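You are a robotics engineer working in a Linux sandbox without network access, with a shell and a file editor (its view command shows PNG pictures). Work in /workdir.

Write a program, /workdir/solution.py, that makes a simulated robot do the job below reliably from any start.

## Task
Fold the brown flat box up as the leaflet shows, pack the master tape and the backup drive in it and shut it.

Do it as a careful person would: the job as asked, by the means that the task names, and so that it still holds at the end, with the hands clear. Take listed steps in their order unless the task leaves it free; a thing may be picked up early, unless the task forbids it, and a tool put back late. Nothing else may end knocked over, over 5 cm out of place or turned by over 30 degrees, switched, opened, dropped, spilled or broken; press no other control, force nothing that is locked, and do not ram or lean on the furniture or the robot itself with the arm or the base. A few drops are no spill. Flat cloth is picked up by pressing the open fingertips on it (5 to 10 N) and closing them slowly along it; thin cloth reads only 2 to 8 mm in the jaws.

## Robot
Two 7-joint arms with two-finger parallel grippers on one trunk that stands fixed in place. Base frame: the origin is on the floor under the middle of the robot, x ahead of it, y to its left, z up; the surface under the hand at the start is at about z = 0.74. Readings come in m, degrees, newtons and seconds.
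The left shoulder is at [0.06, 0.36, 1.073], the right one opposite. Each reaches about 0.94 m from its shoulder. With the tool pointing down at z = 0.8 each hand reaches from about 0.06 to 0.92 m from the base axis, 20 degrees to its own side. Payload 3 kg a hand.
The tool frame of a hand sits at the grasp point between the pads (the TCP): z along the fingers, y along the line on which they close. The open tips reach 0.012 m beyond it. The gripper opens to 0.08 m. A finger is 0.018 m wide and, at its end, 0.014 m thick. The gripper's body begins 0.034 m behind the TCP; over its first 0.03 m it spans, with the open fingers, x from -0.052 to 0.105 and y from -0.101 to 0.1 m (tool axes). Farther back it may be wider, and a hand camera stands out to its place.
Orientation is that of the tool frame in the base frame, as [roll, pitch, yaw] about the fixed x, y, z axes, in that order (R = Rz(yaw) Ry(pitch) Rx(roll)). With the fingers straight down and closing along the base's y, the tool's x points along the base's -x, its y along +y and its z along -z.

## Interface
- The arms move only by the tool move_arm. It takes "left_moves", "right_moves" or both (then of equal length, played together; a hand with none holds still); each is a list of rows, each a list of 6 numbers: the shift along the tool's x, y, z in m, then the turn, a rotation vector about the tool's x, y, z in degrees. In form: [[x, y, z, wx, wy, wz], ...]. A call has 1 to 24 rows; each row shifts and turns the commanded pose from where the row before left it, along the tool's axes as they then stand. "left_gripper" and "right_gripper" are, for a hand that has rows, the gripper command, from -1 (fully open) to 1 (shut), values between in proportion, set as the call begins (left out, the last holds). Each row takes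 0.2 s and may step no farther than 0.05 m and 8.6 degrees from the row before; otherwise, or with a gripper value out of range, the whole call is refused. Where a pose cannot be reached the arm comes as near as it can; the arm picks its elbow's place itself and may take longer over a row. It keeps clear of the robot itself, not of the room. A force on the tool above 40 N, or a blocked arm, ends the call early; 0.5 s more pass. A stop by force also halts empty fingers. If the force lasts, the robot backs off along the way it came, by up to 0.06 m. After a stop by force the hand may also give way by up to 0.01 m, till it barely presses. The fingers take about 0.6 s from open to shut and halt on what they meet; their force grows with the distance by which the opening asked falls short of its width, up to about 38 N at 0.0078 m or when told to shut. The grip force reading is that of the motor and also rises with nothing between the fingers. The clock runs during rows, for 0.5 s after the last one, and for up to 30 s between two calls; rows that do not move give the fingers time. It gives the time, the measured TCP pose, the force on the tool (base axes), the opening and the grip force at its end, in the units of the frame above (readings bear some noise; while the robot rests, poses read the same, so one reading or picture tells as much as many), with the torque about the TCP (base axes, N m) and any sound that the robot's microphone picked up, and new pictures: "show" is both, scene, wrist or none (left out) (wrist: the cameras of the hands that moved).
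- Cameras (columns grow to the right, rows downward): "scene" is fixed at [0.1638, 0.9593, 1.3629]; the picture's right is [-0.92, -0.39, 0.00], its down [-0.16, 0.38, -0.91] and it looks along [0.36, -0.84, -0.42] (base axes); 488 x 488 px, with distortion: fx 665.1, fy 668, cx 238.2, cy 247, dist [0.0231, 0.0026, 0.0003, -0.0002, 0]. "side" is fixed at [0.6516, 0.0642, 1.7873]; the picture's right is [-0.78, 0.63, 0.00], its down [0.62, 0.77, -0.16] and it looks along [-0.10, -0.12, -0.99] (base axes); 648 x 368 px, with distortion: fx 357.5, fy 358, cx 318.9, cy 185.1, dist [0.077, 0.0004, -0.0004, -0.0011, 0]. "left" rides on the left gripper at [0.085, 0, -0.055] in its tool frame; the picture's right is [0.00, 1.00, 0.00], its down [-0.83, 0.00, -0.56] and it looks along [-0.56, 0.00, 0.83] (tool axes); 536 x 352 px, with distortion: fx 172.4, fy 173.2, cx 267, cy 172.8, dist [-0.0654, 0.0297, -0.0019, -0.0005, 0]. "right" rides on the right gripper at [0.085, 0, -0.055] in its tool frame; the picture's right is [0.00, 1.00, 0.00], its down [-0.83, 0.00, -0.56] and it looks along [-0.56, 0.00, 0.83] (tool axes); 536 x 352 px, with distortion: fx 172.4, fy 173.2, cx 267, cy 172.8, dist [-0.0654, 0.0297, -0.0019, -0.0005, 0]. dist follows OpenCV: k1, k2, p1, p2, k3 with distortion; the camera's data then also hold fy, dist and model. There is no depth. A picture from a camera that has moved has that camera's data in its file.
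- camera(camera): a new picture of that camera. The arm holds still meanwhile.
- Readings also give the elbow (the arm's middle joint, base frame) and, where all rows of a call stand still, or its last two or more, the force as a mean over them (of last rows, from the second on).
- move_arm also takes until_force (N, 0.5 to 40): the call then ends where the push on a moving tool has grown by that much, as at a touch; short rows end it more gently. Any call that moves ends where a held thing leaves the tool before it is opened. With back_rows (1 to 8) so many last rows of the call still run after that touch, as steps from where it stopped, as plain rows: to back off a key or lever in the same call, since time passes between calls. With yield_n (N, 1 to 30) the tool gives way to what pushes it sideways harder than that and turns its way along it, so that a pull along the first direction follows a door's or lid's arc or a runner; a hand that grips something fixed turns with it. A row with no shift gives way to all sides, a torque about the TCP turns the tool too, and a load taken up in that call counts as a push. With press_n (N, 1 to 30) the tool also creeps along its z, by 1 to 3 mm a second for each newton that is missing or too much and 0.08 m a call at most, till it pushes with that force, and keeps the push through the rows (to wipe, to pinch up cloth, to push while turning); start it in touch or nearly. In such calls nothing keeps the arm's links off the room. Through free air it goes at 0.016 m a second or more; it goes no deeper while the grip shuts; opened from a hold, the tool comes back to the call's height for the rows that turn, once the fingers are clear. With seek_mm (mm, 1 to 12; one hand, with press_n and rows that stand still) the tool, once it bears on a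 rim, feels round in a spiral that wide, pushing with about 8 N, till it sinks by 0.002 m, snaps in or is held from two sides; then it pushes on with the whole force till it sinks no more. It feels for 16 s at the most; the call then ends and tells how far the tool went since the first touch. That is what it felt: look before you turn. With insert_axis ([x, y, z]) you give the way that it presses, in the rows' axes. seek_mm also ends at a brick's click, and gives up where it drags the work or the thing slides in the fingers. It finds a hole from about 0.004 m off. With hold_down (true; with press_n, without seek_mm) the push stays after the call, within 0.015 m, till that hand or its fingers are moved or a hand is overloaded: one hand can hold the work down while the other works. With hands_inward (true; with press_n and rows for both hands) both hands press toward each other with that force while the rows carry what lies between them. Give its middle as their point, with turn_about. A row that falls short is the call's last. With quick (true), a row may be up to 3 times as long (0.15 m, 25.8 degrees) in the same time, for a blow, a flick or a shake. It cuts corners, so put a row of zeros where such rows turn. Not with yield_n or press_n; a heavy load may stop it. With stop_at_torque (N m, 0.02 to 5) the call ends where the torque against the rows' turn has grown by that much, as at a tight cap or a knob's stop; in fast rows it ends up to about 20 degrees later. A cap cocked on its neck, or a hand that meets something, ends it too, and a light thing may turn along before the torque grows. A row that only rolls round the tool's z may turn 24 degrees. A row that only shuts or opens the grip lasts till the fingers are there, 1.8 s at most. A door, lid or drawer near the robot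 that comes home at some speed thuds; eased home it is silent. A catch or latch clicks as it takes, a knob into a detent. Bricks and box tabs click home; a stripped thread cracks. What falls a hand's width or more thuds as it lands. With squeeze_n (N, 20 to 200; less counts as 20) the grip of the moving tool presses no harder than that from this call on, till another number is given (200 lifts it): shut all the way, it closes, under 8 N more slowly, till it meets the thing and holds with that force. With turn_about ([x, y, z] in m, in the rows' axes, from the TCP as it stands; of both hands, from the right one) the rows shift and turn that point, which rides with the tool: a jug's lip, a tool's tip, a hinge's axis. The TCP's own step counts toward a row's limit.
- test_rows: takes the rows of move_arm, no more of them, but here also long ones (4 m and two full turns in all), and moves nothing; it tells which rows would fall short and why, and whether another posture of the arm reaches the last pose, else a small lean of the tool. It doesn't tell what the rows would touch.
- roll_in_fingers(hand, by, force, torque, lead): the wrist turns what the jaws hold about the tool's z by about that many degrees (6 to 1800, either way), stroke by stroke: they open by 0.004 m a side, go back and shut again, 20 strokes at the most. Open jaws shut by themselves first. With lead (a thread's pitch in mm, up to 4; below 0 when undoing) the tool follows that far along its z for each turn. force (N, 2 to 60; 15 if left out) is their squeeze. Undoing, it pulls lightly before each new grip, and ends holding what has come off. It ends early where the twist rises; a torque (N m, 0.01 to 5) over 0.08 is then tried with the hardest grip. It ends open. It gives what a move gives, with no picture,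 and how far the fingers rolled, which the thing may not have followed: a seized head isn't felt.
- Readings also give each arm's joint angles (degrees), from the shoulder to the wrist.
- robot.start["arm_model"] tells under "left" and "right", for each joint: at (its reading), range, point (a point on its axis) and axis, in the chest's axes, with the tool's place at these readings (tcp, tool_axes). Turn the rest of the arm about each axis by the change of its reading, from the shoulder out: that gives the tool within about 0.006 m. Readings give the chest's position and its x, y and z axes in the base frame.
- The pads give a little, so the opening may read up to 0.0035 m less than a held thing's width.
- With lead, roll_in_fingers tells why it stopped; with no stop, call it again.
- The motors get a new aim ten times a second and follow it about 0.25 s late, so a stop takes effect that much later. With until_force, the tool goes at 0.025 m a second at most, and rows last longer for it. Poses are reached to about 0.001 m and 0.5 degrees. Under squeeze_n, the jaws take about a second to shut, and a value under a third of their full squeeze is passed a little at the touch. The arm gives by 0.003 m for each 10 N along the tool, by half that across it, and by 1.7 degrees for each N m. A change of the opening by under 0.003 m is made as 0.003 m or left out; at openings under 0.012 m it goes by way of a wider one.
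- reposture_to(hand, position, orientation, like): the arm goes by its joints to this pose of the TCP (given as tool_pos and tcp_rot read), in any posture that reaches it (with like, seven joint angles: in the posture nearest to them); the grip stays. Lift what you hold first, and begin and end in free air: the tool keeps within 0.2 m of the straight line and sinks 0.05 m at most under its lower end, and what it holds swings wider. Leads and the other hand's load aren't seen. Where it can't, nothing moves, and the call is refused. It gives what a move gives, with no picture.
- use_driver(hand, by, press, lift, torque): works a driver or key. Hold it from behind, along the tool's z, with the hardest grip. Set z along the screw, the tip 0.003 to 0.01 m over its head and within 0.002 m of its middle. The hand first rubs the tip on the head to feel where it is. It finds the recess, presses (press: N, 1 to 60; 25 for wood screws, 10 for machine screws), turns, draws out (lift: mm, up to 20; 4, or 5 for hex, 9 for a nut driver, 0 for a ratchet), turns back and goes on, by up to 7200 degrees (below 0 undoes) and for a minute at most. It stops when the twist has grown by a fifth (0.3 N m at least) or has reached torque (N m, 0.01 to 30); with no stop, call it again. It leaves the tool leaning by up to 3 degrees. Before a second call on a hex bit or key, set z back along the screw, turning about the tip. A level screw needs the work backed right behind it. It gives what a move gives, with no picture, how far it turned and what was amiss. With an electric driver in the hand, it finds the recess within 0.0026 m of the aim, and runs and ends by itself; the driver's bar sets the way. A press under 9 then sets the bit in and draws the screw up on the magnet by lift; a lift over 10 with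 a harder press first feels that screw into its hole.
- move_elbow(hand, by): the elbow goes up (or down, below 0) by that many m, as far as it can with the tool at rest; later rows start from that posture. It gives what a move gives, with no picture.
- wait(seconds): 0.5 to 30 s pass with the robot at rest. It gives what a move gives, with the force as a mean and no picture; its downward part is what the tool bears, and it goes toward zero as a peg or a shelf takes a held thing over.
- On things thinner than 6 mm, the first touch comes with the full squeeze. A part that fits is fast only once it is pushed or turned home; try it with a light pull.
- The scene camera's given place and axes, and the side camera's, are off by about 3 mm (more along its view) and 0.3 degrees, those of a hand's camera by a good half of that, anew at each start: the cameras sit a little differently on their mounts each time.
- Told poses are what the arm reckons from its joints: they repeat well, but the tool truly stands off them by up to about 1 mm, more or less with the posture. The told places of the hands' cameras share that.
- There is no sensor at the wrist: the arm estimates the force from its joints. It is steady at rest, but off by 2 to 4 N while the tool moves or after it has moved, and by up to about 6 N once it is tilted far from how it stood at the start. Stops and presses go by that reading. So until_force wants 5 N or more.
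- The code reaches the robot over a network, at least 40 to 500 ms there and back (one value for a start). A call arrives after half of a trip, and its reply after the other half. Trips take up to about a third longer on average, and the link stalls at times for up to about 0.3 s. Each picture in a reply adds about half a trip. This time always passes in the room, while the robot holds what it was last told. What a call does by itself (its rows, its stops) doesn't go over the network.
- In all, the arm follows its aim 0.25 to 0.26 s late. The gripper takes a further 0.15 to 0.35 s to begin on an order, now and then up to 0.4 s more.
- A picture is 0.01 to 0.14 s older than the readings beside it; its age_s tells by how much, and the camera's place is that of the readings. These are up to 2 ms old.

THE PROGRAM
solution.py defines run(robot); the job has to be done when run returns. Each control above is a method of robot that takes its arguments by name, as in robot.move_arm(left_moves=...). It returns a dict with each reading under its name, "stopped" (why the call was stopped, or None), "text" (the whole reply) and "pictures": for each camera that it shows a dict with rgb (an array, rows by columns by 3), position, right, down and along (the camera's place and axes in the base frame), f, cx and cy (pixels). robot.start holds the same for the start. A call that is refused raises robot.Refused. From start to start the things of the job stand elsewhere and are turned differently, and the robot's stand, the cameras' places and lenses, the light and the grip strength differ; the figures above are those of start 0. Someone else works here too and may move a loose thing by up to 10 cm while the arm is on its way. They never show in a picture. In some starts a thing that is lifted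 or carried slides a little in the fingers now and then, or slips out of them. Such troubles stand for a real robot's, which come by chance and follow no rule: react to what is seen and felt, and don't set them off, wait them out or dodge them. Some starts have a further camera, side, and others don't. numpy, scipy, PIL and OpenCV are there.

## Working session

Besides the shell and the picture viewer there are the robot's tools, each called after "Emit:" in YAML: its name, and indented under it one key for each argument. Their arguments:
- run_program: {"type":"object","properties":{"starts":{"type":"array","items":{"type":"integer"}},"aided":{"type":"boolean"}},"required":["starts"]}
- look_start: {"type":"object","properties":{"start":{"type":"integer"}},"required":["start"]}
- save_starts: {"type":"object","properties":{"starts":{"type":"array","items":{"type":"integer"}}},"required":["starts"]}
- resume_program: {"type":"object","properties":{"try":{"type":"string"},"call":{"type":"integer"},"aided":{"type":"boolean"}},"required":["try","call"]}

Start 0 reads:
time_s: 0.0
left_tool_pos: [0.6004, 0.3007, 1.0303]
left_tcp_rot: [180.0, 0.0, -179.9]
left_force: [0.0, 0.0, 0.0]
left_torque: [0.0, 0.0, 0.0]
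left_grip_width: 0.0801
left_grip_force: 0.1
left_joint angles: [2.9, 1.8, 3.4, 122.6, -0.1, 55.5, 6.4]
left_elbow: [0.152, 0.3501, 1.3861]
right_tool_pos: [0.612, -0.1954, 1.0698]
right_tcp_rot: [-180.0, 0.0, -179.9]
right_force: [0.0, 0.0, 0.0]
right_torque: [0.0, 0.0, 0.0]
right_grip_width: 0.0801
right_grip_force: 0.0
right_joint angles: [11.5, 4.9, 5.3, 112.6, -0.5, 62.5, 16.8]
right_elbow: [0.1652, -0.3309, 1.381]
chest position: [-0.0001, 0.0, 1.0728]
chest axes: [[1.0, 0.0004, 0.0], [-0.0004, 1.0, 0.0], [0.0, 0.0, 1.0]]
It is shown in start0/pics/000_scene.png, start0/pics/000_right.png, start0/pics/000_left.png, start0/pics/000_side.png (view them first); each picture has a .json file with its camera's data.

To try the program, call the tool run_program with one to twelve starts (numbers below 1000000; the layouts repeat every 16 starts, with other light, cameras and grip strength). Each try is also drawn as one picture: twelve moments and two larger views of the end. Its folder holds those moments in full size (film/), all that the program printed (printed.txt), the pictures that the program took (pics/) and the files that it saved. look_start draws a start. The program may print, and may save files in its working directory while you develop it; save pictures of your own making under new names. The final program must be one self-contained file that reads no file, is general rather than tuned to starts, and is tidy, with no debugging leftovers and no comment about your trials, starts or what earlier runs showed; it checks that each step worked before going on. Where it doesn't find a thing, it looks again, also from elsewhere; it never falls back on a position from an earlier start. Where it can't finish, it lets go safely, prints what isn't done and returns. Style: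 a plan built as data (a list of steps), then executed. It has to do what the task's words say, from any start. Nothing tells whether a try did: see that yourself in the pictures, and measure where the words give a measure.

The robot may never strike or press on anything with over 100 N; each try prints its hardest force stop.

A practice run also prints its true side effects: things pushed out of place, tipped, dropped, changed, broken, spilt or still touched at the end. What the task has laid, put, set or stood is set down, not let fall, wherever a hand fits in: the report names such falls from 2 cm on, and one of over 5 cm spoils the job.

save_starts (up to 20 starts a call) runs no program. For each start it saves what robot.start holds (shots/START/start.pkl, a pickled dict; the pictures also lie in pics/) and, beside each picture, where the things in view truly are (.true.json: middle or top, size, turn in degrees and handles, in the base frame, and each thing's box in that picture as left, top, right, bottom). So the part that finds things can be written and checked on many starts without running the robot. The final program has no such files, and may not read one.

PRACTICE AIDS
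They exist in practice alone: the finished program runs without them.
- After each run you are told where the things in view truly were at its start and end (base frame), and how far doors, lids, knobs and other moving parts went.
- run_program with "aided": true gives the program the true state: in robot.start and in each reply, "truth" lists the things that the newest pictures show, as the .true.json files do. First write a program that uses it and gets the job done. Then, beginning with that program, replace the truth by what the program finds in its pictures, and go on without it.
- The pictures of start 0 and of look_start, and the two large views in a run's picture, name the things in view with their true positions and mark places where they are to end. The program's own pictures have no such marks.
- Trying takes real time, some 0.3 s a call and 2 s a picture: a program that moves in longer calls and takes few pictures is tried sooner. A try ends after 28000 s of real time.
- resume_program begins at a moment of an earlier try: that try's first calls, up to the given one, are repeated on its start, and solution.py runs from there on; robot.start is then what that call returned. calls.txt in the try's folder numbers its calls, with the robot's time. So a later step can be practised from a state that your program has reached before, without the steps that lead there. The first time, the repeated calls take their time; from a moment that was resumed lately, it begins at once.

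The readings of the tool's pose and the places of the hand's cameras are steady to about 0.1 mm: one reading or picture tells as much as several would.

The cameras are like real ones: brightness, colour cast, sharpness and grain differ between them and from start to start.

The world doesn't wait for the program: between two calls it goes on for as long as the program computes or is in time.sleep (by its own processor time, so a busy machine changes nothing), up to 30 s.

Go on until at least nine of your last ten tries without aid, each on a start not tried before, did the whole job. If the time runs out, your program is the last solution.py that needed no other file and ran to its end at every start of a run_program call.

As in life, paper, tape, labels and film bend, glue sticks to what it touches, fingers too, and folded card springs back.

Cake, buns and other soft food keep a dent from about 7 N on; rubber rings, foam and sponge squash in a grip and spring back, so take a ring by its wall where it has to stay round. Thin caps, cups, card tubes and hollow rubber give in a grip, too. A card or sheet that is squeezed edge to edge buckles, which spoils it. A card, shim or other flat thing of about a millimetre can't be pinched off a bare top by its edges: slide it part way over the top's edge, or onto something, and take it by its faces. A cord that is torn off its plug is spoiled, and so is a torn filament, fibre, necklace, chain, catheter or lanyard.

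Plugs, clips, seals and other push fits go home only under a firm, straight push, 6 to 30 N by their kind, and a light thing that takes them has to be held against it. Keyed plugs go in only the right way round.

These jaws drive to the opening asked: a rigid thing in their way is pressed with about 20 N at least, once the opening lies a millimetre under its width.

```bash
cd /workdir && ls -laR . | head -50 && cat start0/pics/*.json | head -150; nproc; free -g; python3 -V
```

```text
.:
total 16
drwxr-xr-x  4 agent agent 4096 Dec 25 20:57 .
drwxr-xr-x 22 root  root  4096 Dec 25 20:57 ..
drwxr-xr-x  2 agent agent 4096 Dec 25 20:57 pics
drwxr-xr-x  3 agent agent 4096 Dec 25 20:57 start0

./pics:
total 8
drwxr-xr-x 2 agent agent 4096 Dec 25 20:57 .
drwxr-xr-x 4 agent agent 4096 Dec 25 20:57 ..

./start0:
total 12
drwxr-xr-x 3 agent agent 4096 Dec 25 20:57 .
drwxr-xr-x 4 agent agent 4096 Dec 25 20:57 ..
drwxr-xr-x 2 agent agent 4096 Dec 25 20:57 pics

./start0/pics:
total 1324
drwxr-xr-x 2 agent agent   4096 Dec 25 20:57 .
drwxr-xr-x 3 agent agent   4096 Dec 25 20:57 ..
-rw-r--r-- 1 agent agent    275 Jan  1  1970 000_left.json
-rw-r--r-- 1 agent agent 275404 Jan  1  1970 000_left.png
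-rw-r--r-- 1 agent agent    277 Jan  1  1970 000_right.json
-rw-r--r-- 1 agent agent 310540 Jan  1  1970 000_right.png
-rw-r--r-- 1 agent agent    276 Jan  1  1970 000_scene.json
-rw-r--r-- 1 agent agent 338465 Jan  1  1970 000_scene.png
-rw-r--r-- 1 agent agent    275 Jan  1  1970 000_side.json
-rw-r--r-- 1 agent agent 399552 Jan  1  1970 000_side.png
{"position": [0.516, 0.3009, 1.0854], "right": [0.0005, 1.0, -0.0014], "down": [0.8263, 0.0004, 0.5632], "along": [0.5632, -0.0015, -0.8263], "f": 172.4, "cx": 267.0, "cy": 172.8, "fy": 173.2, "dist": [-0.0654, 0.0297, -0.0019, -0.0005, 0], "model": "radial", "age_s": 0.028}{"position": [0.5267, -0.196, 1.1247], "right": [0.0007, 1.0, -0.0006], "down": [0.8267, -0.0002, 0.5627], "along": [0.5627, -0.0009, -0.8267], "f": 172.4, "cx": 267.0, "cy": 172.8, "fy": 173.2, "dist": [-0.0654, 0.0297, -0.0019, -0.0005, 0], "model": "radial", "age_s": 0.025}{"position": [0.1638, 0.9593, 1.3629], "right": [-0.9197, -0.3927, 0.0], "down": [-0.1636, 0.383, -0.9091], "along": [0.3571, -0.8361, -0.4165], "f": 665.1, "cx": 238.2, "cy": 247.0, "fy": 668.0, "dist": [0.0231, 0.0026, 0.0003, -0.0002, 0], "model": "radial", "age_s": 0.094}{"position": [0.6516, 0.0642, 1.7873], "right": [-0.7805, 0.6252, 0.0], "down": [0.6175, 0.7709, -0.156], "along": [-0.0975, -0.1217, -0.9878], "f": 357.5, "cx": 318.9, "cy": 185.1, "fy": 358.0, "dist": [0.077, 0.0004, -0.0004, -0.0011, 0], "model": "radial", "age_s": 0.128}2
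               total        used        free      shared  buff/cache   available
Mem:               3           0           3           0           0           3
Swap:              0           0           0
Python 3.13.15
```

View /workdir/start0/pics/000_scene.png

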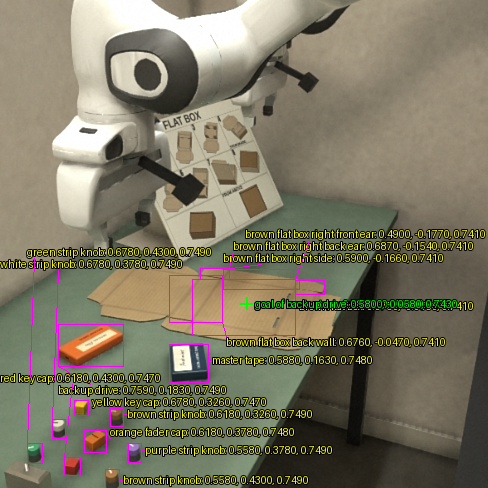

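View /workdir/start0/pics/000_side.png

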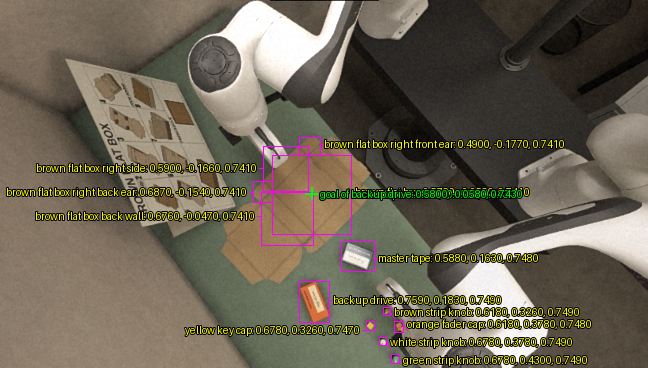

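View /workdir/start0/pics/000_left.png

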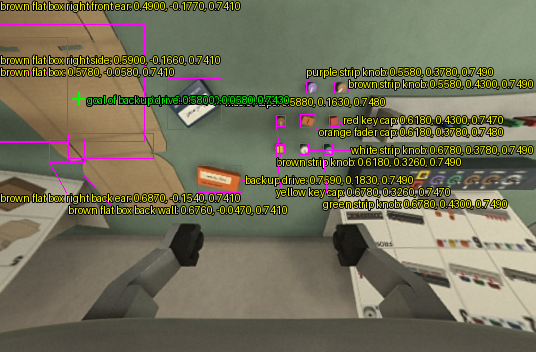

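View /workdir/start0/pics/000_right.png

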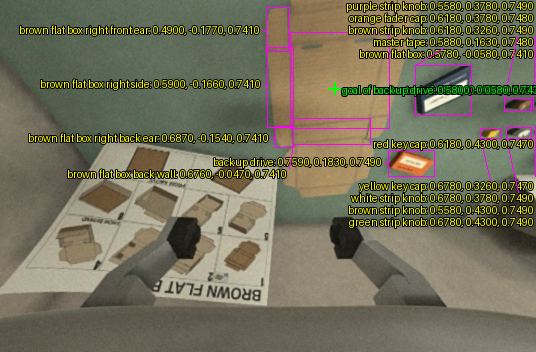

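Emit:
save_starts:
  starts: [0,1,2,3,4,5,6,7,8,9,10,11,12,13,14,15]

```text
shots/0: start.pkl, pics/000_scene.true.json, pics/000_right.true.json, pics/000_left.true.json, pics/000_side.true.json
shots/1: start.pkl, pics/000_scene.true.json, pics/000_right.true.json, pics/000_left.true.json, pics/000_side.true.json
shots/2: start.pkl, pics/000_scene.true.json, pics/000_right.true.json, pics/000_left.true.json, pics/000_side.true.json
shots/3: start.pkl, pics/000_scene.true.json, pics/000_right.true.json, pics/000_left.true.json, pics/000_side.true.json
shots/4: start.pkl, pics/000_scene.true.json, pics/000_right.true.json, pics/000_left.true.json, pics/000_side.true.json
shots/5: start.pkl, pics/000_scene.true.json, pics/000_right.true.json, pics/000_left.true.json, pics/000_side.true.json
shots/6: start.pkl, pics/000_scene.true.json, pics/000_right.true.json, pics/000_left.true.json, pics/000_side.true.json
shots/7: start.pkl, pics/000_scene.true.json, pics/000_right.true.json, pics/000_left.true.json, pics/000_side.true.json
shots/8: start.pkl, pics/000_scene.true.json, pics/000_right.true.json, pics/000_left.true.json, pics/000_side.true.json
shots/9: start.pkl, pics/000_scene.true.json, pics/000_right.true.json, pics/000_left.true.json, pics/000_side.true.json
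shots/10: start.pkl, pics/000_scene.true.json, pics/000_right.true.json, pics/000_left.true.json, pics/000_side.true.json
shots/11: start.pkl, pics/000_scene.true.json, pics/000_right.true.json, pics/000_left.true.json, pics/000_side.true.json
shots/12: start.pkl, pics/000_scene.true.json, pics/000_right.true.json, pics/000_left.true.json, pics/000_side.true.json
shots/13: start.pkl, pics/000_scene.true.json, pics/000_right.true.json, pics/000_left.true.json, pics/000_side.true.json
shots/14: start.pkl, pics/000_scene.true.json, pics/000_right.true.json, pics/000_left.true.json, pics/000_side.true.json
shots/15: start.pkl, pics/000_scene.true.json, pics/000_right.true.json, pics/000_left.true.json, pics/000_side.true.json
```

```bash
cd /workdir && ls shots/0 shots/0/pics && cat shots/0/pics/000_side.true.json; echo; python3 -c "
import pickle
s=pickle.load(open('shots/0/start.pkl','rb'))
for k,v in s.items():
    if k=='pictures':
        for c,p in v.items(): print(c,{a:(b if a!='rgb' else b.shape) for a,b in p.items()})
    else: print(k,repr(v))
"
```

```text
shots/0:
pics
start.pkl

shots/0/pics:
000_left.json
000_left.png
000_left.true.json
000_right.json
000_right.png
000_right.true.json
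000_scene.json
000_scene.png
000_scene.true.json
000_side.json
000_side.png
000_side.true.json
{"time_s": 0.0, "things": [{"name": "brown flat box", "centre": [0.578, -0.058, 0.741], "size": [0.173, 0.153, 0.003], "yaw": -84.0, "tilt": 0, "foot_top_z": [0.74, 0.743], "box": [272, 155, 351, 234]}, {"name": "master tape", "centre": [0.588, 0.163, 0.748], "size": [0.08, 0.056, 0.017], "yaw": -59.0, "tilt": 0, "foot_top_z": [0.74, 0.757], "box": [341, 241, 374, 271]}, {"name": "brown flat box inside", "top": [0.58, -0.058, 0.743], "size": [0.146, 0.116], "yaw": -84.0}, {"name": "backup drive", "centre": [0.759, 0.183, 0.749], "size": [0.1, 0.05, 0.018], "yaw": 74.0, "tilt": 0, "foot_top_z": [0.74, 0.758], "box": [299, 281, 329, 322]}, {"name": "brown strip knob", "centre": [0.618, 0.326, 0.749], "size": [0.017, 0.017, 0.019], "yaw": -80.0, "tilt": 0, "foot_top_z": [0.74, 0.759], "box": [383, 307, 390, 315]}, {"name": "orange fader cap", "centre": [0.618, 0.378, 0.748], "size": [0.024, 0.016, 0.016], "yaw": -105.0, "tilt": 0, "foot_top_z": [0.74, 0.756], "box": [394, 321, 403, 332]}, {"name": "yellow key cap", "centre": [0.678, 0.326, 0.747], "size": [0.015, 0.015, 0.015], "yaw": -78.0, "tilt": 0, "foot_top_z": [0.74, 0.755], "box": [366, 321, 374, 330]}, {"name": "purple strip knob", "centre": [0.558, 0.378, 0.749], "size": [0.017, 0.017, 0.019], "yaw": -110.0, "tilt": 0, "foot_top_z": [0.74, 0.759]}, {"name": "white strip knob", "centre": [0.678, 0.378, 0.749], "size": [0.017, 0.017, 0.019], "yaw": -65.0, "tilt": 0, "foot_top_z": [0.74, 0.759], "box": [379, 337, 386, 345]}, {"name": "red key cap", "centre": [0.618, 0.43, 0.747], "size": [0.015, 0.015, 0.015], "yaw": -78.0, "tilt": 0, "foot_top_z": [0.74, 0.755]}, {"name": "brown strip knob", "centre": [0.558, 0.43, 0.749],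 "size": [0.017, 0.017, 0.019], "yaw": -125.0, "tilt": 0, "foot_top_z": [0.74, 0.759]}, {"name": "green strip knob", "centre": [0.678, 0.43, 0.749], "size": [0.017, 0.017, 0.019], "yaw": -45.0, "tilt": 0, "foot_top_z": [0.74, 0.759], "box": [391, 354, 399, 363]}, {"name": "brown flat box right side", "centre": [0.59, -0.166, 0.741], "moves": "turns", "axis": [-0.99, -0.11, 0.0], "pivot": [0.588, -0.144, 0.741], "now": 0.0, "shut_open": [90.0, 0.0], "box": [263, 146, 308, 191]}, {"name": "brown flat box right back ear", "centre": [0.687, -0.154, 0.741], "handles": [[0.705, -0.148, 0.741]], "moves": "turns", "axis": [0.11, -0.99, 0.0], "pivot": [0.663, -0.158, 0.741], "now": 0.0, "shut_open": [90.0, 0.0], "box": [253, 181, 272, 202]}, {"name": "brown flat box right front ear", "centre": [0.49, -0.177, 0.741], "handles": [[0.469, -0.175, 0.741]], "moves": "turns", "axis": [-0.11, 0.99, 0.0], "pivot": [0.517, -0.174, 0.741], "now": -0.0, "shut_open": [90.0, 0.0], "box": [299, 137, 320, 155]}, {"name": "brown flat box back wall", "centre": [0.676, -0.047, 0.741], "moves": "turns", "axis": [0.11, -0.99, 0.0], "pivot": [0.654, -0.05, 0.741], "now": -0.0, "shut_open": [90.0, 0.0], "box": [261, 192, 313, 245]}]}
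stopped None
text 'time_s: 0.0\nleft_tool_pos: [0.6004, 0.3007, 1.0303]\nleft_tcp_rot: [180.0, 0.0, -179.9]\nleft_force: [0.0, 0.0, 0.0]\nleft_torque: [0.0, 0.0, 0.0]\nleft_grip_width: 0.0801\nleft_grip_force: 0.1\nleft_joint angles: [2.9, 1.8, 3.4, 122.6, -0.1, 55.5, 6.4]\nleft_elbow: [0.152, 0.3501, 1.3861]\nright_tool_pos: [0.612, -0.1954, 1.0698]\nright_tcp_rot: [-180.0, 0.0, -179.9]\nright_force: [0.0, 0.0, 0.0]\nright_torque: [0.0, 0.0, 0.0]\nright_grip_width: 0.0801\nright_grip_force: 0.0\nright_joint angles: [11.5, 4.9, 5.3, 112.6, -0.5, 62.5, 16.8]\nright_elbow: [0.1652, -0.3309, 1.381]\nchest position: [-0.0001, 0.0, 1.0728]\nchest axes: [[1.0, 0.0004, 0.0], [-0.0004, 1.0, 0.0], [0.0, 0.0, 1.0]]'
time_s 0.0
left_tool_pos [0.6004, 0.3007, 1.0303]
left_tcp_rot [180.0, 0.0, -179.9]
left_force [0.0, 0.0, 0.0]
left_torque [0.0, 0.0, 0.0]
left_grip_width 0.0801
left_grip_force 0.1
left_joint angles [2.9, 1.8, 3.4, 122.6, -0.1, 55.5, 6.4]
left_elbow [0.152, 0.3501, 1.3861]
right_tool_pos [0.612, -0.1954, 1.0698]
right_tcp_rot [-180.0, 0.0, -179.9]
right_force [0.0, 0.0, 0.0]
right_torque [0.0, 0.0, 0.0]
right_grip_width 0.0801
right_grip_force 0.0
right_joint angles [11.5, 4.9, 5.3, 112.6, -0.5, 62.5, 16.8]
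right_elbow [0.1652, -0.3309, 1.381]
chest position [-0.0001, 0.0, 1.0728]
chest axes [[1.0, 0.0004, 0.0], [-0.0004, 1.0, 0.0], [0.0, 0.0, 1.0]]
scene {'position': array([0.1638, 0.9593, 1.3629]), 'right': array([-0.9197, -0.3927,  0.    ]), 'down': array([-0.1636,  0.383 , -0.9091]), 'along': array([ 0.3571, -0.8361, -0.4165]), 'f': 665.1, 'cx': 238.2, 'cy': 247.0, 'fy': 668.0, 'dist': array([ 0.0231,  0.0026,  0.0003, -0.0002,  0.    ]), 'model': 'radial', 'age_s': 0.094, 'rgb': (488, 488, 3)}
right {'position': array([ 0.5267, -0.196 ,  1.1247]), 'right': array([ 7.e-04,  1.e+00, -6.e-04]), 'down': array([ 8.267e-01, -2.000e-04,  5.627e-01]), 'along': array([ 0.5627, -0.0009, -0.8267]), 'f': 172.4, 'cx': 267.0, 'cy': 172.8, 'fy': 173.2, 'dist': array([-0.0654,  0.0297, -0.0019, -0.0005,  0.    ]), 'model': 'radial', 'age_s': 0.025, 'rgb': (352, 536, 3)}
left {'position': array([0.516 , 0.3009, 1.0854]), 'right': array([ 5.0e-04,  1.0e+00, -1.4e-03]), 'down': array([8.263e-01, 4.000e-04, 5.632e-01]), 'along': array([ 0.5632, -0.0015, -0.8263]), 'f': 172.4, 'cx': 267.0, 'cy': 172.8, 'fy': 173.2, 'dist': array([-0.0654,  0.0297, -0.0019, -0.0005,  0.    ]), 'model': 'radial', 'age_s': 0.028, 'rgb': (352, 536, 3)}
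side {'position': array([0.6516, 0.0642, 1.7873]), 'right': array([-0.7805,  0.6252,  0.    ]), 'down': array([ 0.6175,  0.7709, -0.156 ]), 'along': array([-0.0975, -0.1217, -0.9878]), 'f': 357.5, 'cx': 318.9, 'cy': 185.1, 'fy': 358.0, 'dist': array([ 0.077 ,  0.0004, -0.0004, -0.0011,  0.    ]), 'model': 'radial', 'age_s': 0.128, 'rgb': (368, 648, 3)}
arm_model {'left': {'at': [2.87, 1.82, 3.45, 122.62, -0.1, 55.55, 6.44], 'range': [[-164.0, 164.0], [-99.0, 99.0], [-164.0, 164.0], [6.0, 174.0], [-164.0, 164.0], [-33.0, 179.0], [-209.0, 119.0]], 'point': [[0.06, 0.36, 0.0], [0.06, 0.36, 0.0], [0.07, 0.3595, 0.3158], [0.152, 0.3504, 0.3132], [0.5131, 0.3102, 0.1642], [0.5131, 0.3102, 0.1642], [0.6006, 0.3004, 0.0572]], 'axis': [[0.0, 0.0, -1.0], [0.05, 0.9987, 0.0], [-0.0316, 0.0016, -0.9995], [0.11, 0.9939, -0.0019], [-0.8197, 0.0918, 0.5654], [0.111, 0.9938, -0.0004], [-0.0003, 0.0004, 1.0]], 'slides': [False, False, False, False, False, False, False], 'tcp': [0.6006, 0.3003, -0.0428], 'tool_axes': [[-1.0, -0.0012, -0.0003], [-0.0012, 1.0, -0.0004], [0.0003, -0.0004, -1.0]]}, 'right': {'at': [11.46, 4.91, 5.26, 112.58, -0.47, 62.53, 16.85], 'range': [[-164.0, 164.0], [-99.0, 99.0], [-164.0, 164.0], [6.0, 174.0], [-164.0, 164.0], [-33.0, 179.0], [-209.0, 119.0]], 'point': [[0.06, -0.36, 0.0], [0.06, -0.36, 0.0], [0.0865, -0.3546, 0.3148], [0.1653, -0.331, 0.3078], [0.5278, -0.2214, 0.2039], [0.5278, -0.2214, 0.2039], [0.612, -0.1957, 0.0969]], 'axis': [[0.0, 0.0, 1.0], [-0.1986, 0.9801, 0.0], [0.084, 0.017, 0.9963], [-0.2873, 0.9578, 0.0078], [0.8488, 0.2583, -0.4613], [-0.2909, 0.9568, 0.0006], [-0.0002, 0.0006, -1.0]], 'slides': [False, False, False, False, False, False, False], 'tcp': [0.612, -0.1957, -0.0031], 'tool_axes': [[-1.0, -0.0011, 0.0002], [-0.0011, 1.0, 0.0006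], [-0.0002, 0.0006, -1.0]]}}
```

```bash
cd /workdir && mkdir -p tmp && cat > tmp/mont.py <<'E'
import pickle,numpy as np,cv2,sys
for cam,n in (('side',3),('scene',4),('right',4),('left',4)):
    ims=[]
    for i in range(16):
        s=pickle.load(open(f'shots/{i}/start.pkl','rb'))
        if cam in s['pictures']:
            im=s['pictures'][cam]['rgb'][:,:,::-1].copy()
            print(i,cam,im.shape,s['pictures'][cam]['position'],s['pictures'][cam]['f'])
            cv2.putText(im,str(i),(5,20),0,0.7,(0,255,255),2)
            ims.append(im)
    H=max(i.shape[0] for i in ims);W=max(i.shape[1] for i in ims)
    M=np.zeros((H*((len(ims)+n-1)//n),W*n,3),np.uint8)
    for k,im in enumerate(ims): M[k//n*H:k//n*H+im.shape[0],k%n*W:k%n*W+im.shape[1]]=im
    cv2.imwrite(f'tmp/m_{cam}.png',M)
E
python3 tmp/mont.py; python3 - <<'E'
import json,glob,pickle
for i in range(16):
    T={}
    for f in glob.glob(f'/workdir/shots/{i}/pics/*.true.json'):
        for t in json.load(open(f))['things']: T[t['name']]=t
    s=pickle.load(open(f'/workdir/shots/{i}/start.pkl','rb'))
    print('==',i,s['left_tool_pos'],s['right_tool_pos'],s['chest position'])
    for n,t in T.items():
        if 'box' in n and 'moves' in t: continue
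        if 'knob' in n or 'cap' in n: continue
        print('  ',n,t.get('centre',t.get('top')),t.get('size'),t.get('yaw'))
E
```

```text
0 side (368, 648, 3) [0.6516 0.0642 1.7873] 357.5
1 side (368, 648, 3) [0.3196 0.1547 1.816 ] 279.3
2 side (368, 648, 3) [-1.7000e-03 -3.6550e-01  2.1693e+00] 487.4
3 side (368, 648, 3) [ 0.4934 -0.2352  1.8786] 269.1
4 side (368, 648, 3) [ 0.3755 -0.044   1.8462] 244.5
5 side (368, 648, 3) [0.5426 0.0751 1.8631] 356.6
6 side (368, 648, 3) [0.5411 0.0692 2.1827] 469.8
7 side (368, 648, 3) [ 0.2474 -0.0947  1.7708] 443.1
8 side (368, 648, 3) [ 0.5107 -0.1998  1.7862] 348.6
9 side (368, 648, 3) [-0.0155  0.0045  2.1546] 476.9
10 side (368, 648, 3) [0.3889 0.0395 1.8287] 245.2
11 side (368, 648, 3) [ 0.6391 -0.0056  1.8916] 340.9
12 side (368, 648, 3) [ 0.5784 -0.0816  2.2081] 487.4
13 side (368, 648, 3) [ 0.0194 -0.4053  2.1216] 487.4
14 side (368, 648, 3) [ 0.2789 -0.3005  1.7929] 414.9
15 side (368, 648, 3) [ 0.6178 -0.0369  1.8998] 391.9
0 scene (488, 488, 3) [0.1638 0.9593 1.3629] 665.1
1 scene (488, 488, 3) [0.0766 0.6954 1.0974] 512.4
2 scene (488, 488, 3) [0.3012 0.7168 1.2774] 552.2
3 scene (488, 488, 3) [-0.0892 -0.0149  1.509 ] 189.3
4 scene (488, 488, 3) [0.0206 0.9373 1.4196] 665.1
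5 scene (488, 488, 3) [0.0606 0.684  1.068 ] 665.1
6 scene (488, 488, 3) [0.012  1.0035 1.2858] 665.1
7 scene (488, 488, 3) [0.6119 0.7384 1.0549] 459.1
8 scene (488, 488, 3) [0.2793 0.4543 1.2411] 515.1
9 scene (488, 488, 3) [0.6803 0.6325 1.1375] 453.2
10 scene (488, 488, 3) [0.0515 0.6734 1.1726] 652.3
11 scene (488, 488, 3) [-8.9700e-02 -1.5000e-03  1.5065e+00] 208.8
12 scene (488, 488, 3) [0.3225 1.0378 1.2939] 665.1
13 scene (488, 488, 3) [0.2547 0.5568 1.2151] 633.3
14 scene (488, 488, 3) [0.7847 0.5172 1.2453] 404.8
15 scene (488, 488, 3) [0.093  1.1054 1.149 ] 665.1
0 right (352, 536, 3) [ 0.5267 -0.196   1.1247] 172.4
1 right (352, 536, 3) [ 0.4894 -0.2448  1.0455] 172.4
2 right (352, 536, 3) [ 0.5691 -0.2278  1.0641] 172.4
3 right (352, 536, 3) [ 0.4227 -0.3388  1.0773] 172.4
4 right (352, 536, 3) [ 0.4446 -0.2092  1.1176] 172.4
5 right (352, 536, 3) [ 0.4379 -0.167   1.1075] 172.4
6 right (352, 536, 3) [ 0.5817 -0.1062  1.1105] 172.4
7 right (352, 536, 3) [ 0.5418 -0.1712  1.0398] 172.4
8 right (352, 536, 3) [ 0.3615 -0.3547  1.1229] 172.4
9 right (352, 536, 3) [ 0.4467 -0.2747  1.0919] 172.4
10 right (352, 536, 3) [ 0.5453 -0.2131  1.1304] 172.4
11 right (352, 536, 3) [ 0.4487 -0.2098  1.0561] 172.4
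12 right (352, 536, 3) [ 0.4701 -0.1597  1.0304] 172.4
13 right (352, 536, 3) [ 0.4488 -0.3536  1.0654] 172.4
14 right (352, 536, 3) [ 0.3196 -0.3787  1.0471] 172.4
15 right (352, 536, 3) [ 0.5339 -0.1226  1.0938] 172.4
0 left (352, 536, 3) [0.516  0.3009 1.0854] 172.4
1 left (352, 536, 3) [0.5107 0.3483 1.106 ] 172.4
2 left (352, 536, 3) [0.4778 0.2311 1.0462] 172.4
3 left (352, 536, 3) [0.3933 0.083  1.0339] 172.4
4 left (352, 536, 3) [0.459  0.2606 1.1135] 172.4
5 left (352, 536, 3) [0.4116 0.2278 1.0738] 172.4
6 left (352, 536, 3) [0.4553 0.315  1.0937] 172.4
7 left (352, 536, 3) [0.4062 0.2711 1.1054] 172.4
8 left (352, 536, 3) [0.4508 0.0971 1.1033] 172.4
9 left (352, 536, 3) [0.4705 0.2092 1.1037] 172.4
10 left (352, 536, 3) [0.3836 0.3455 1.1366] 172.4
11 left (352, 536, 3) [0.4169 0.2502 1.0354] 172.4
12 left (352, 536, 3) [0.5114 0.2745 1.0614] 172.4
13 left (352, 536, 3) [0.4397 0.1009 1.1171] 172.4
14 left (352, 536, 3) [0.5658 0.1089 1.0786] 172.4
15 left (352, 536, 3) [0.468  0.2628 1.0498] 172.4
== 0 [0.6004, 0.3007, 1.0303] [0.612, -0.1954, 1.0698] [-0.0001, 0.0, 1.0728]
   brown flat box [0.578, -0.058, 0.741] [0.173, 0.153, 0.003] -84.0
   master tape [0.588, 0.163, 0.748] [0.08, 0.056, 0.017] -59.0
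   brown flat box inside [0.58, -0.058, 0.743] [0.146, 0.116] -84.0
   backup drive [0.759, 0.183, 0.749] [0.1, 0.05, 0.018] 74.0
== 1 [0.5956, 0.349, 1.0507] [0.575, -0.2452, 0.9902] [-0.0001, -0.0001, 1.0731]
   brown flat box [0.517, -0.051, 0.741] [0.173, 0.153, 0.003] -124.0
   master tape [0.708, 0.113, 0.748] [0.08, 0.056, 0.017] 129.0
   brown flat box inside [0.519, -0.052, 0.743] [0.146, 0.116] -124.0
   backup drive [0.48, 0.165, 0.749] [0.1, 0.05, 0.018] -7.0
== 2 [0.5626, 0.2323, 0.9911] [0.6547, -0.2284, 1.0088] [0.0002, 0.0002, 1.0729]
   brown flat box [0.469, -0.132, 0.741] [0.173, 0.153, 0.003] -87.0
   master tape [0.426, 0.209, 0.748] [0.08, 0.056, 0.017] 96.0
   brown flat box inside [0.47, -0.132, 0.743] [0.146, 0.116] -87.0
   backup drive [0.634, 0.104, 0.749] [0.1, 0.05, 0.018] -165.0
== 3 [0.478, 0.0834, 0.9789] [0.5079, -0.3389, 1.0223] [-0.0001, -0.0002, 1.0732]
   brown flat box [0.509, -0.211, 0.741] [0.173, 0.153, 0.003] -103.0
   master tape [0.421, 0.037, 0.748] [0.08, 0.056, 0.017] -40.0
   brown flat box inside [0.511, -0.212, 0.743] [0.146, 0.116] -103.0
   backup drive [0.578, 0.004, 0.749] [0.1, 0.05, 0.018] -110.0
== 4 [0.5437, 0.2597, 1.0582] [0.53, -0.2087, 1.0626] [-0.0001, -0.0001, 1.073]
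   brown flat box [0.399, -0.129, 0.741] [0.173, 0.153, 0.003] -87.0
   master tape [0.345, 0.124, 0.748] [0.08, 0.056, 0.017] 133.0
   brown flat box inside [0.401, -0.129, 0.743] [0.146, 0.116] -87.0
   backup drive [0.634, 0.172, 0.749] [0.1, 0.05, 0.018] -158.0
== 5 [0.4974, 0.2284, 1.0185] [0.5227, -0.1673, 1.0526] [0.0001, 0.0001, 1.073]
   brown flat box [0.533, -0.095, 0.741] [0.173, 0.153, 0.003] -93.0
   master tape [0.445, 0.182, 0.748] [0.08, 0.056, 0.017] 120.0
   brown flat box inside [0.534, -0.095, 0.743] [0.146, 0.116] -93.0
   backup drive [0.591, 0.129, 0.749] [0.1, 0.05, 0.018] 99.0
== 6 [0.5411, 0.3155, 1.0386] [0.6665, -0.1069, 1.0551] [-0.0001, -0.0001, 1.0731]
   brown flat box [0.502, -0.024, 0.741] [0.173, 0.153, 0.003] -88.0
   master tape [0.464, 0.205, 0.748] [0.08, 0.056, 0.017] -174.0
   brown flat box inside [0.504, -0.024, 0.743] [0.146, 0.116] -88.0
   backup drive [0.598, 0.25, 0.749] [0.1, 0.05, 0.018] 88.0
== 7 [0.4907, 0.2717, 1.0509] [0.6274, -0.1708, 0.9847] [-0.0001, -0.0001, 1.073]
   brown flat box [0.533, -0.047, 0.741] [0.173, 0.153, 0.003] -93.0
   master tape [0.555, 0.146, 0.748] [0.08, 0.056, 0.017] -15.0
   brown flat box inside [0.535, -0.047, 0.743] [0.146, 0.116] -93.0
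   backup drive [0.78, 0.147, 0.749] [0.1, 0.05, 0.018] -132.0
== 8 [0.5354, 0.0969, 1.0484] [0.447, -0.3543, 1.068] [0.0001, 0.0001, 1.0731]
   brown flat box [0.581, -0.195, 0.741] [0.173, 0.153, 0.003] -88.0
   master tape [0.615, 0.003, 0.748] [0.08, 0.056, 0.017] -29.0
   brown flat box inside [0.583, -0.195, 0.743] [0.146, 0.116] -88.0
   backup drive [0.731, 0.043, 0.749] [0.1, 0.05, 0.018] 87.0
== 9 [0.5552, 0.2089, 1.0486] [0.5319, -0.2741, 1.0368] [0.0001, -0.0, 1.0731]
   brown flat box [0.508, -0.149, 0.741] [0.173, 0.153, 0.003] 153.0
   master tape [0.33, 0.054, 0.748] [0.08, 0.056, 0.017] -43.0
   brown flat box inside [0.507, -0.15, 0.743] [0.146, 0.116] 153.0
   backup drive [0.626, 0.068, 0.749] [0.1, 0.05, 0.018] 83.0
== 10 [0.4692, 0.3455, 1.0814] [0.63, -0.2134, 1.0755] [-0.0001, 0.0, 1.0731]
   brown flat box [0.53, -0.04, 0.741] [0.173, 0.153, 0.003] -106.0
   master tape [0.394, 0.157, 0.748] [0.08, 0.056, 0.017] 11.0
   brown flat box inside [0.531, -0.041, 0.743] [0.146, 0.116] -106.0
   backup drive [0.562, 0.208, 0.749] [0.1, 0.05, 0.018] 60.0
   leaflet [0.63, -0.42, 0.873] [0.42, 0.193, 0.265] -98.0
== 11 [0.502, 0.2495, 0.9803] [0.5336, -0.2091, 1.0011] [0.0001, -0.0001, 1.073]
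   brown flat box [0.541, -0.073, 0.741] [0.173, 0.153, 0.003] -88.0
   master tape [0.408, 0.219, 0.748] [0.08, 0.056, 0.017] -4.0
   brown flat box inside [0.543, -0.073, 0.743] [0.146, 0.116] -88.0
   backup drive [0.604, 0.164, 0.749] [0.1, 0.05, 0.018] -24.0
== 12 [0.5958, 0.2743, 1.0063] [0.5556, -0.1594, 0.9752] [0.0, -0.0, 1.0729]
   brown flat box [0.426, -0.099, 0.741] [0.173, 0.153, 0.003] -68.0
   master tape [0.457, 0.114, 0.748] [0.08, 0.056, 0.017] -167.0
   brown flat box inside [0.427, -0.099, 0.743] [0.146, 0.116] -68.0
   backup drive [0.639, 0.129, 0.749] [0.1, 0.05, 0.018] 164.0
== 13 [0.5251, 0.1014, 1.0619] [0.5339, -0.354, 1.0103] [0.0001, -0.0, 1.0729]
   brown flat box [0.485, -0.162, 0.741] [0.173, 0.153, 0.003] -105.0
   master tape [0.49, 0.045, 0.748] [0.08, 0.056, 0.017] 116.0
   brown flat box inside [0.487, -0.163, 0.743] [0.146, 0.116] -105.0
   backup drive [0.63, 0.005, 0.749] [0.1, 0.05, 0.018] -174.0
== 14 [0.6506, 0.1095, 1.0236] [0.4049, -0.3789, 0.9922] [0.0001, -0.0001, 1.0731]
   brown flat box [0.599, -0.245, 0.741] [0.173, 0.153, 0.003] -76.0
   master tape [0.457, -0.038, 0.748] [0.08, 0.056, 0.017] 150.0
   brown flat box inside [0.601, -0.245, 0.743] [0.146, 0.116] -76.0
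   backup drive [0.657, 0.011, 0.749] [0.1, 0.05, 0.018] 121.0
== 15 [0.5523, 0.2627, 0.9946] [0.6196, -0.1222, 1.0386] [-0.0001, 0.0001, 1.073]
   brown flat box [0.522, -0.026, 0.741] [0.173, 0.153, 0.003] -107.0
   master tape [0.433, 0.242, 0.748] [0.08, 0.056, 0.017] -119.0
   brown flat box inside [0.524, -0.027, 0.743] [0.146, 0.116] -107.0
   backup drive [0.608, 0.198, 0.749] [0.1, 0.05, 0.018] 93.0
```

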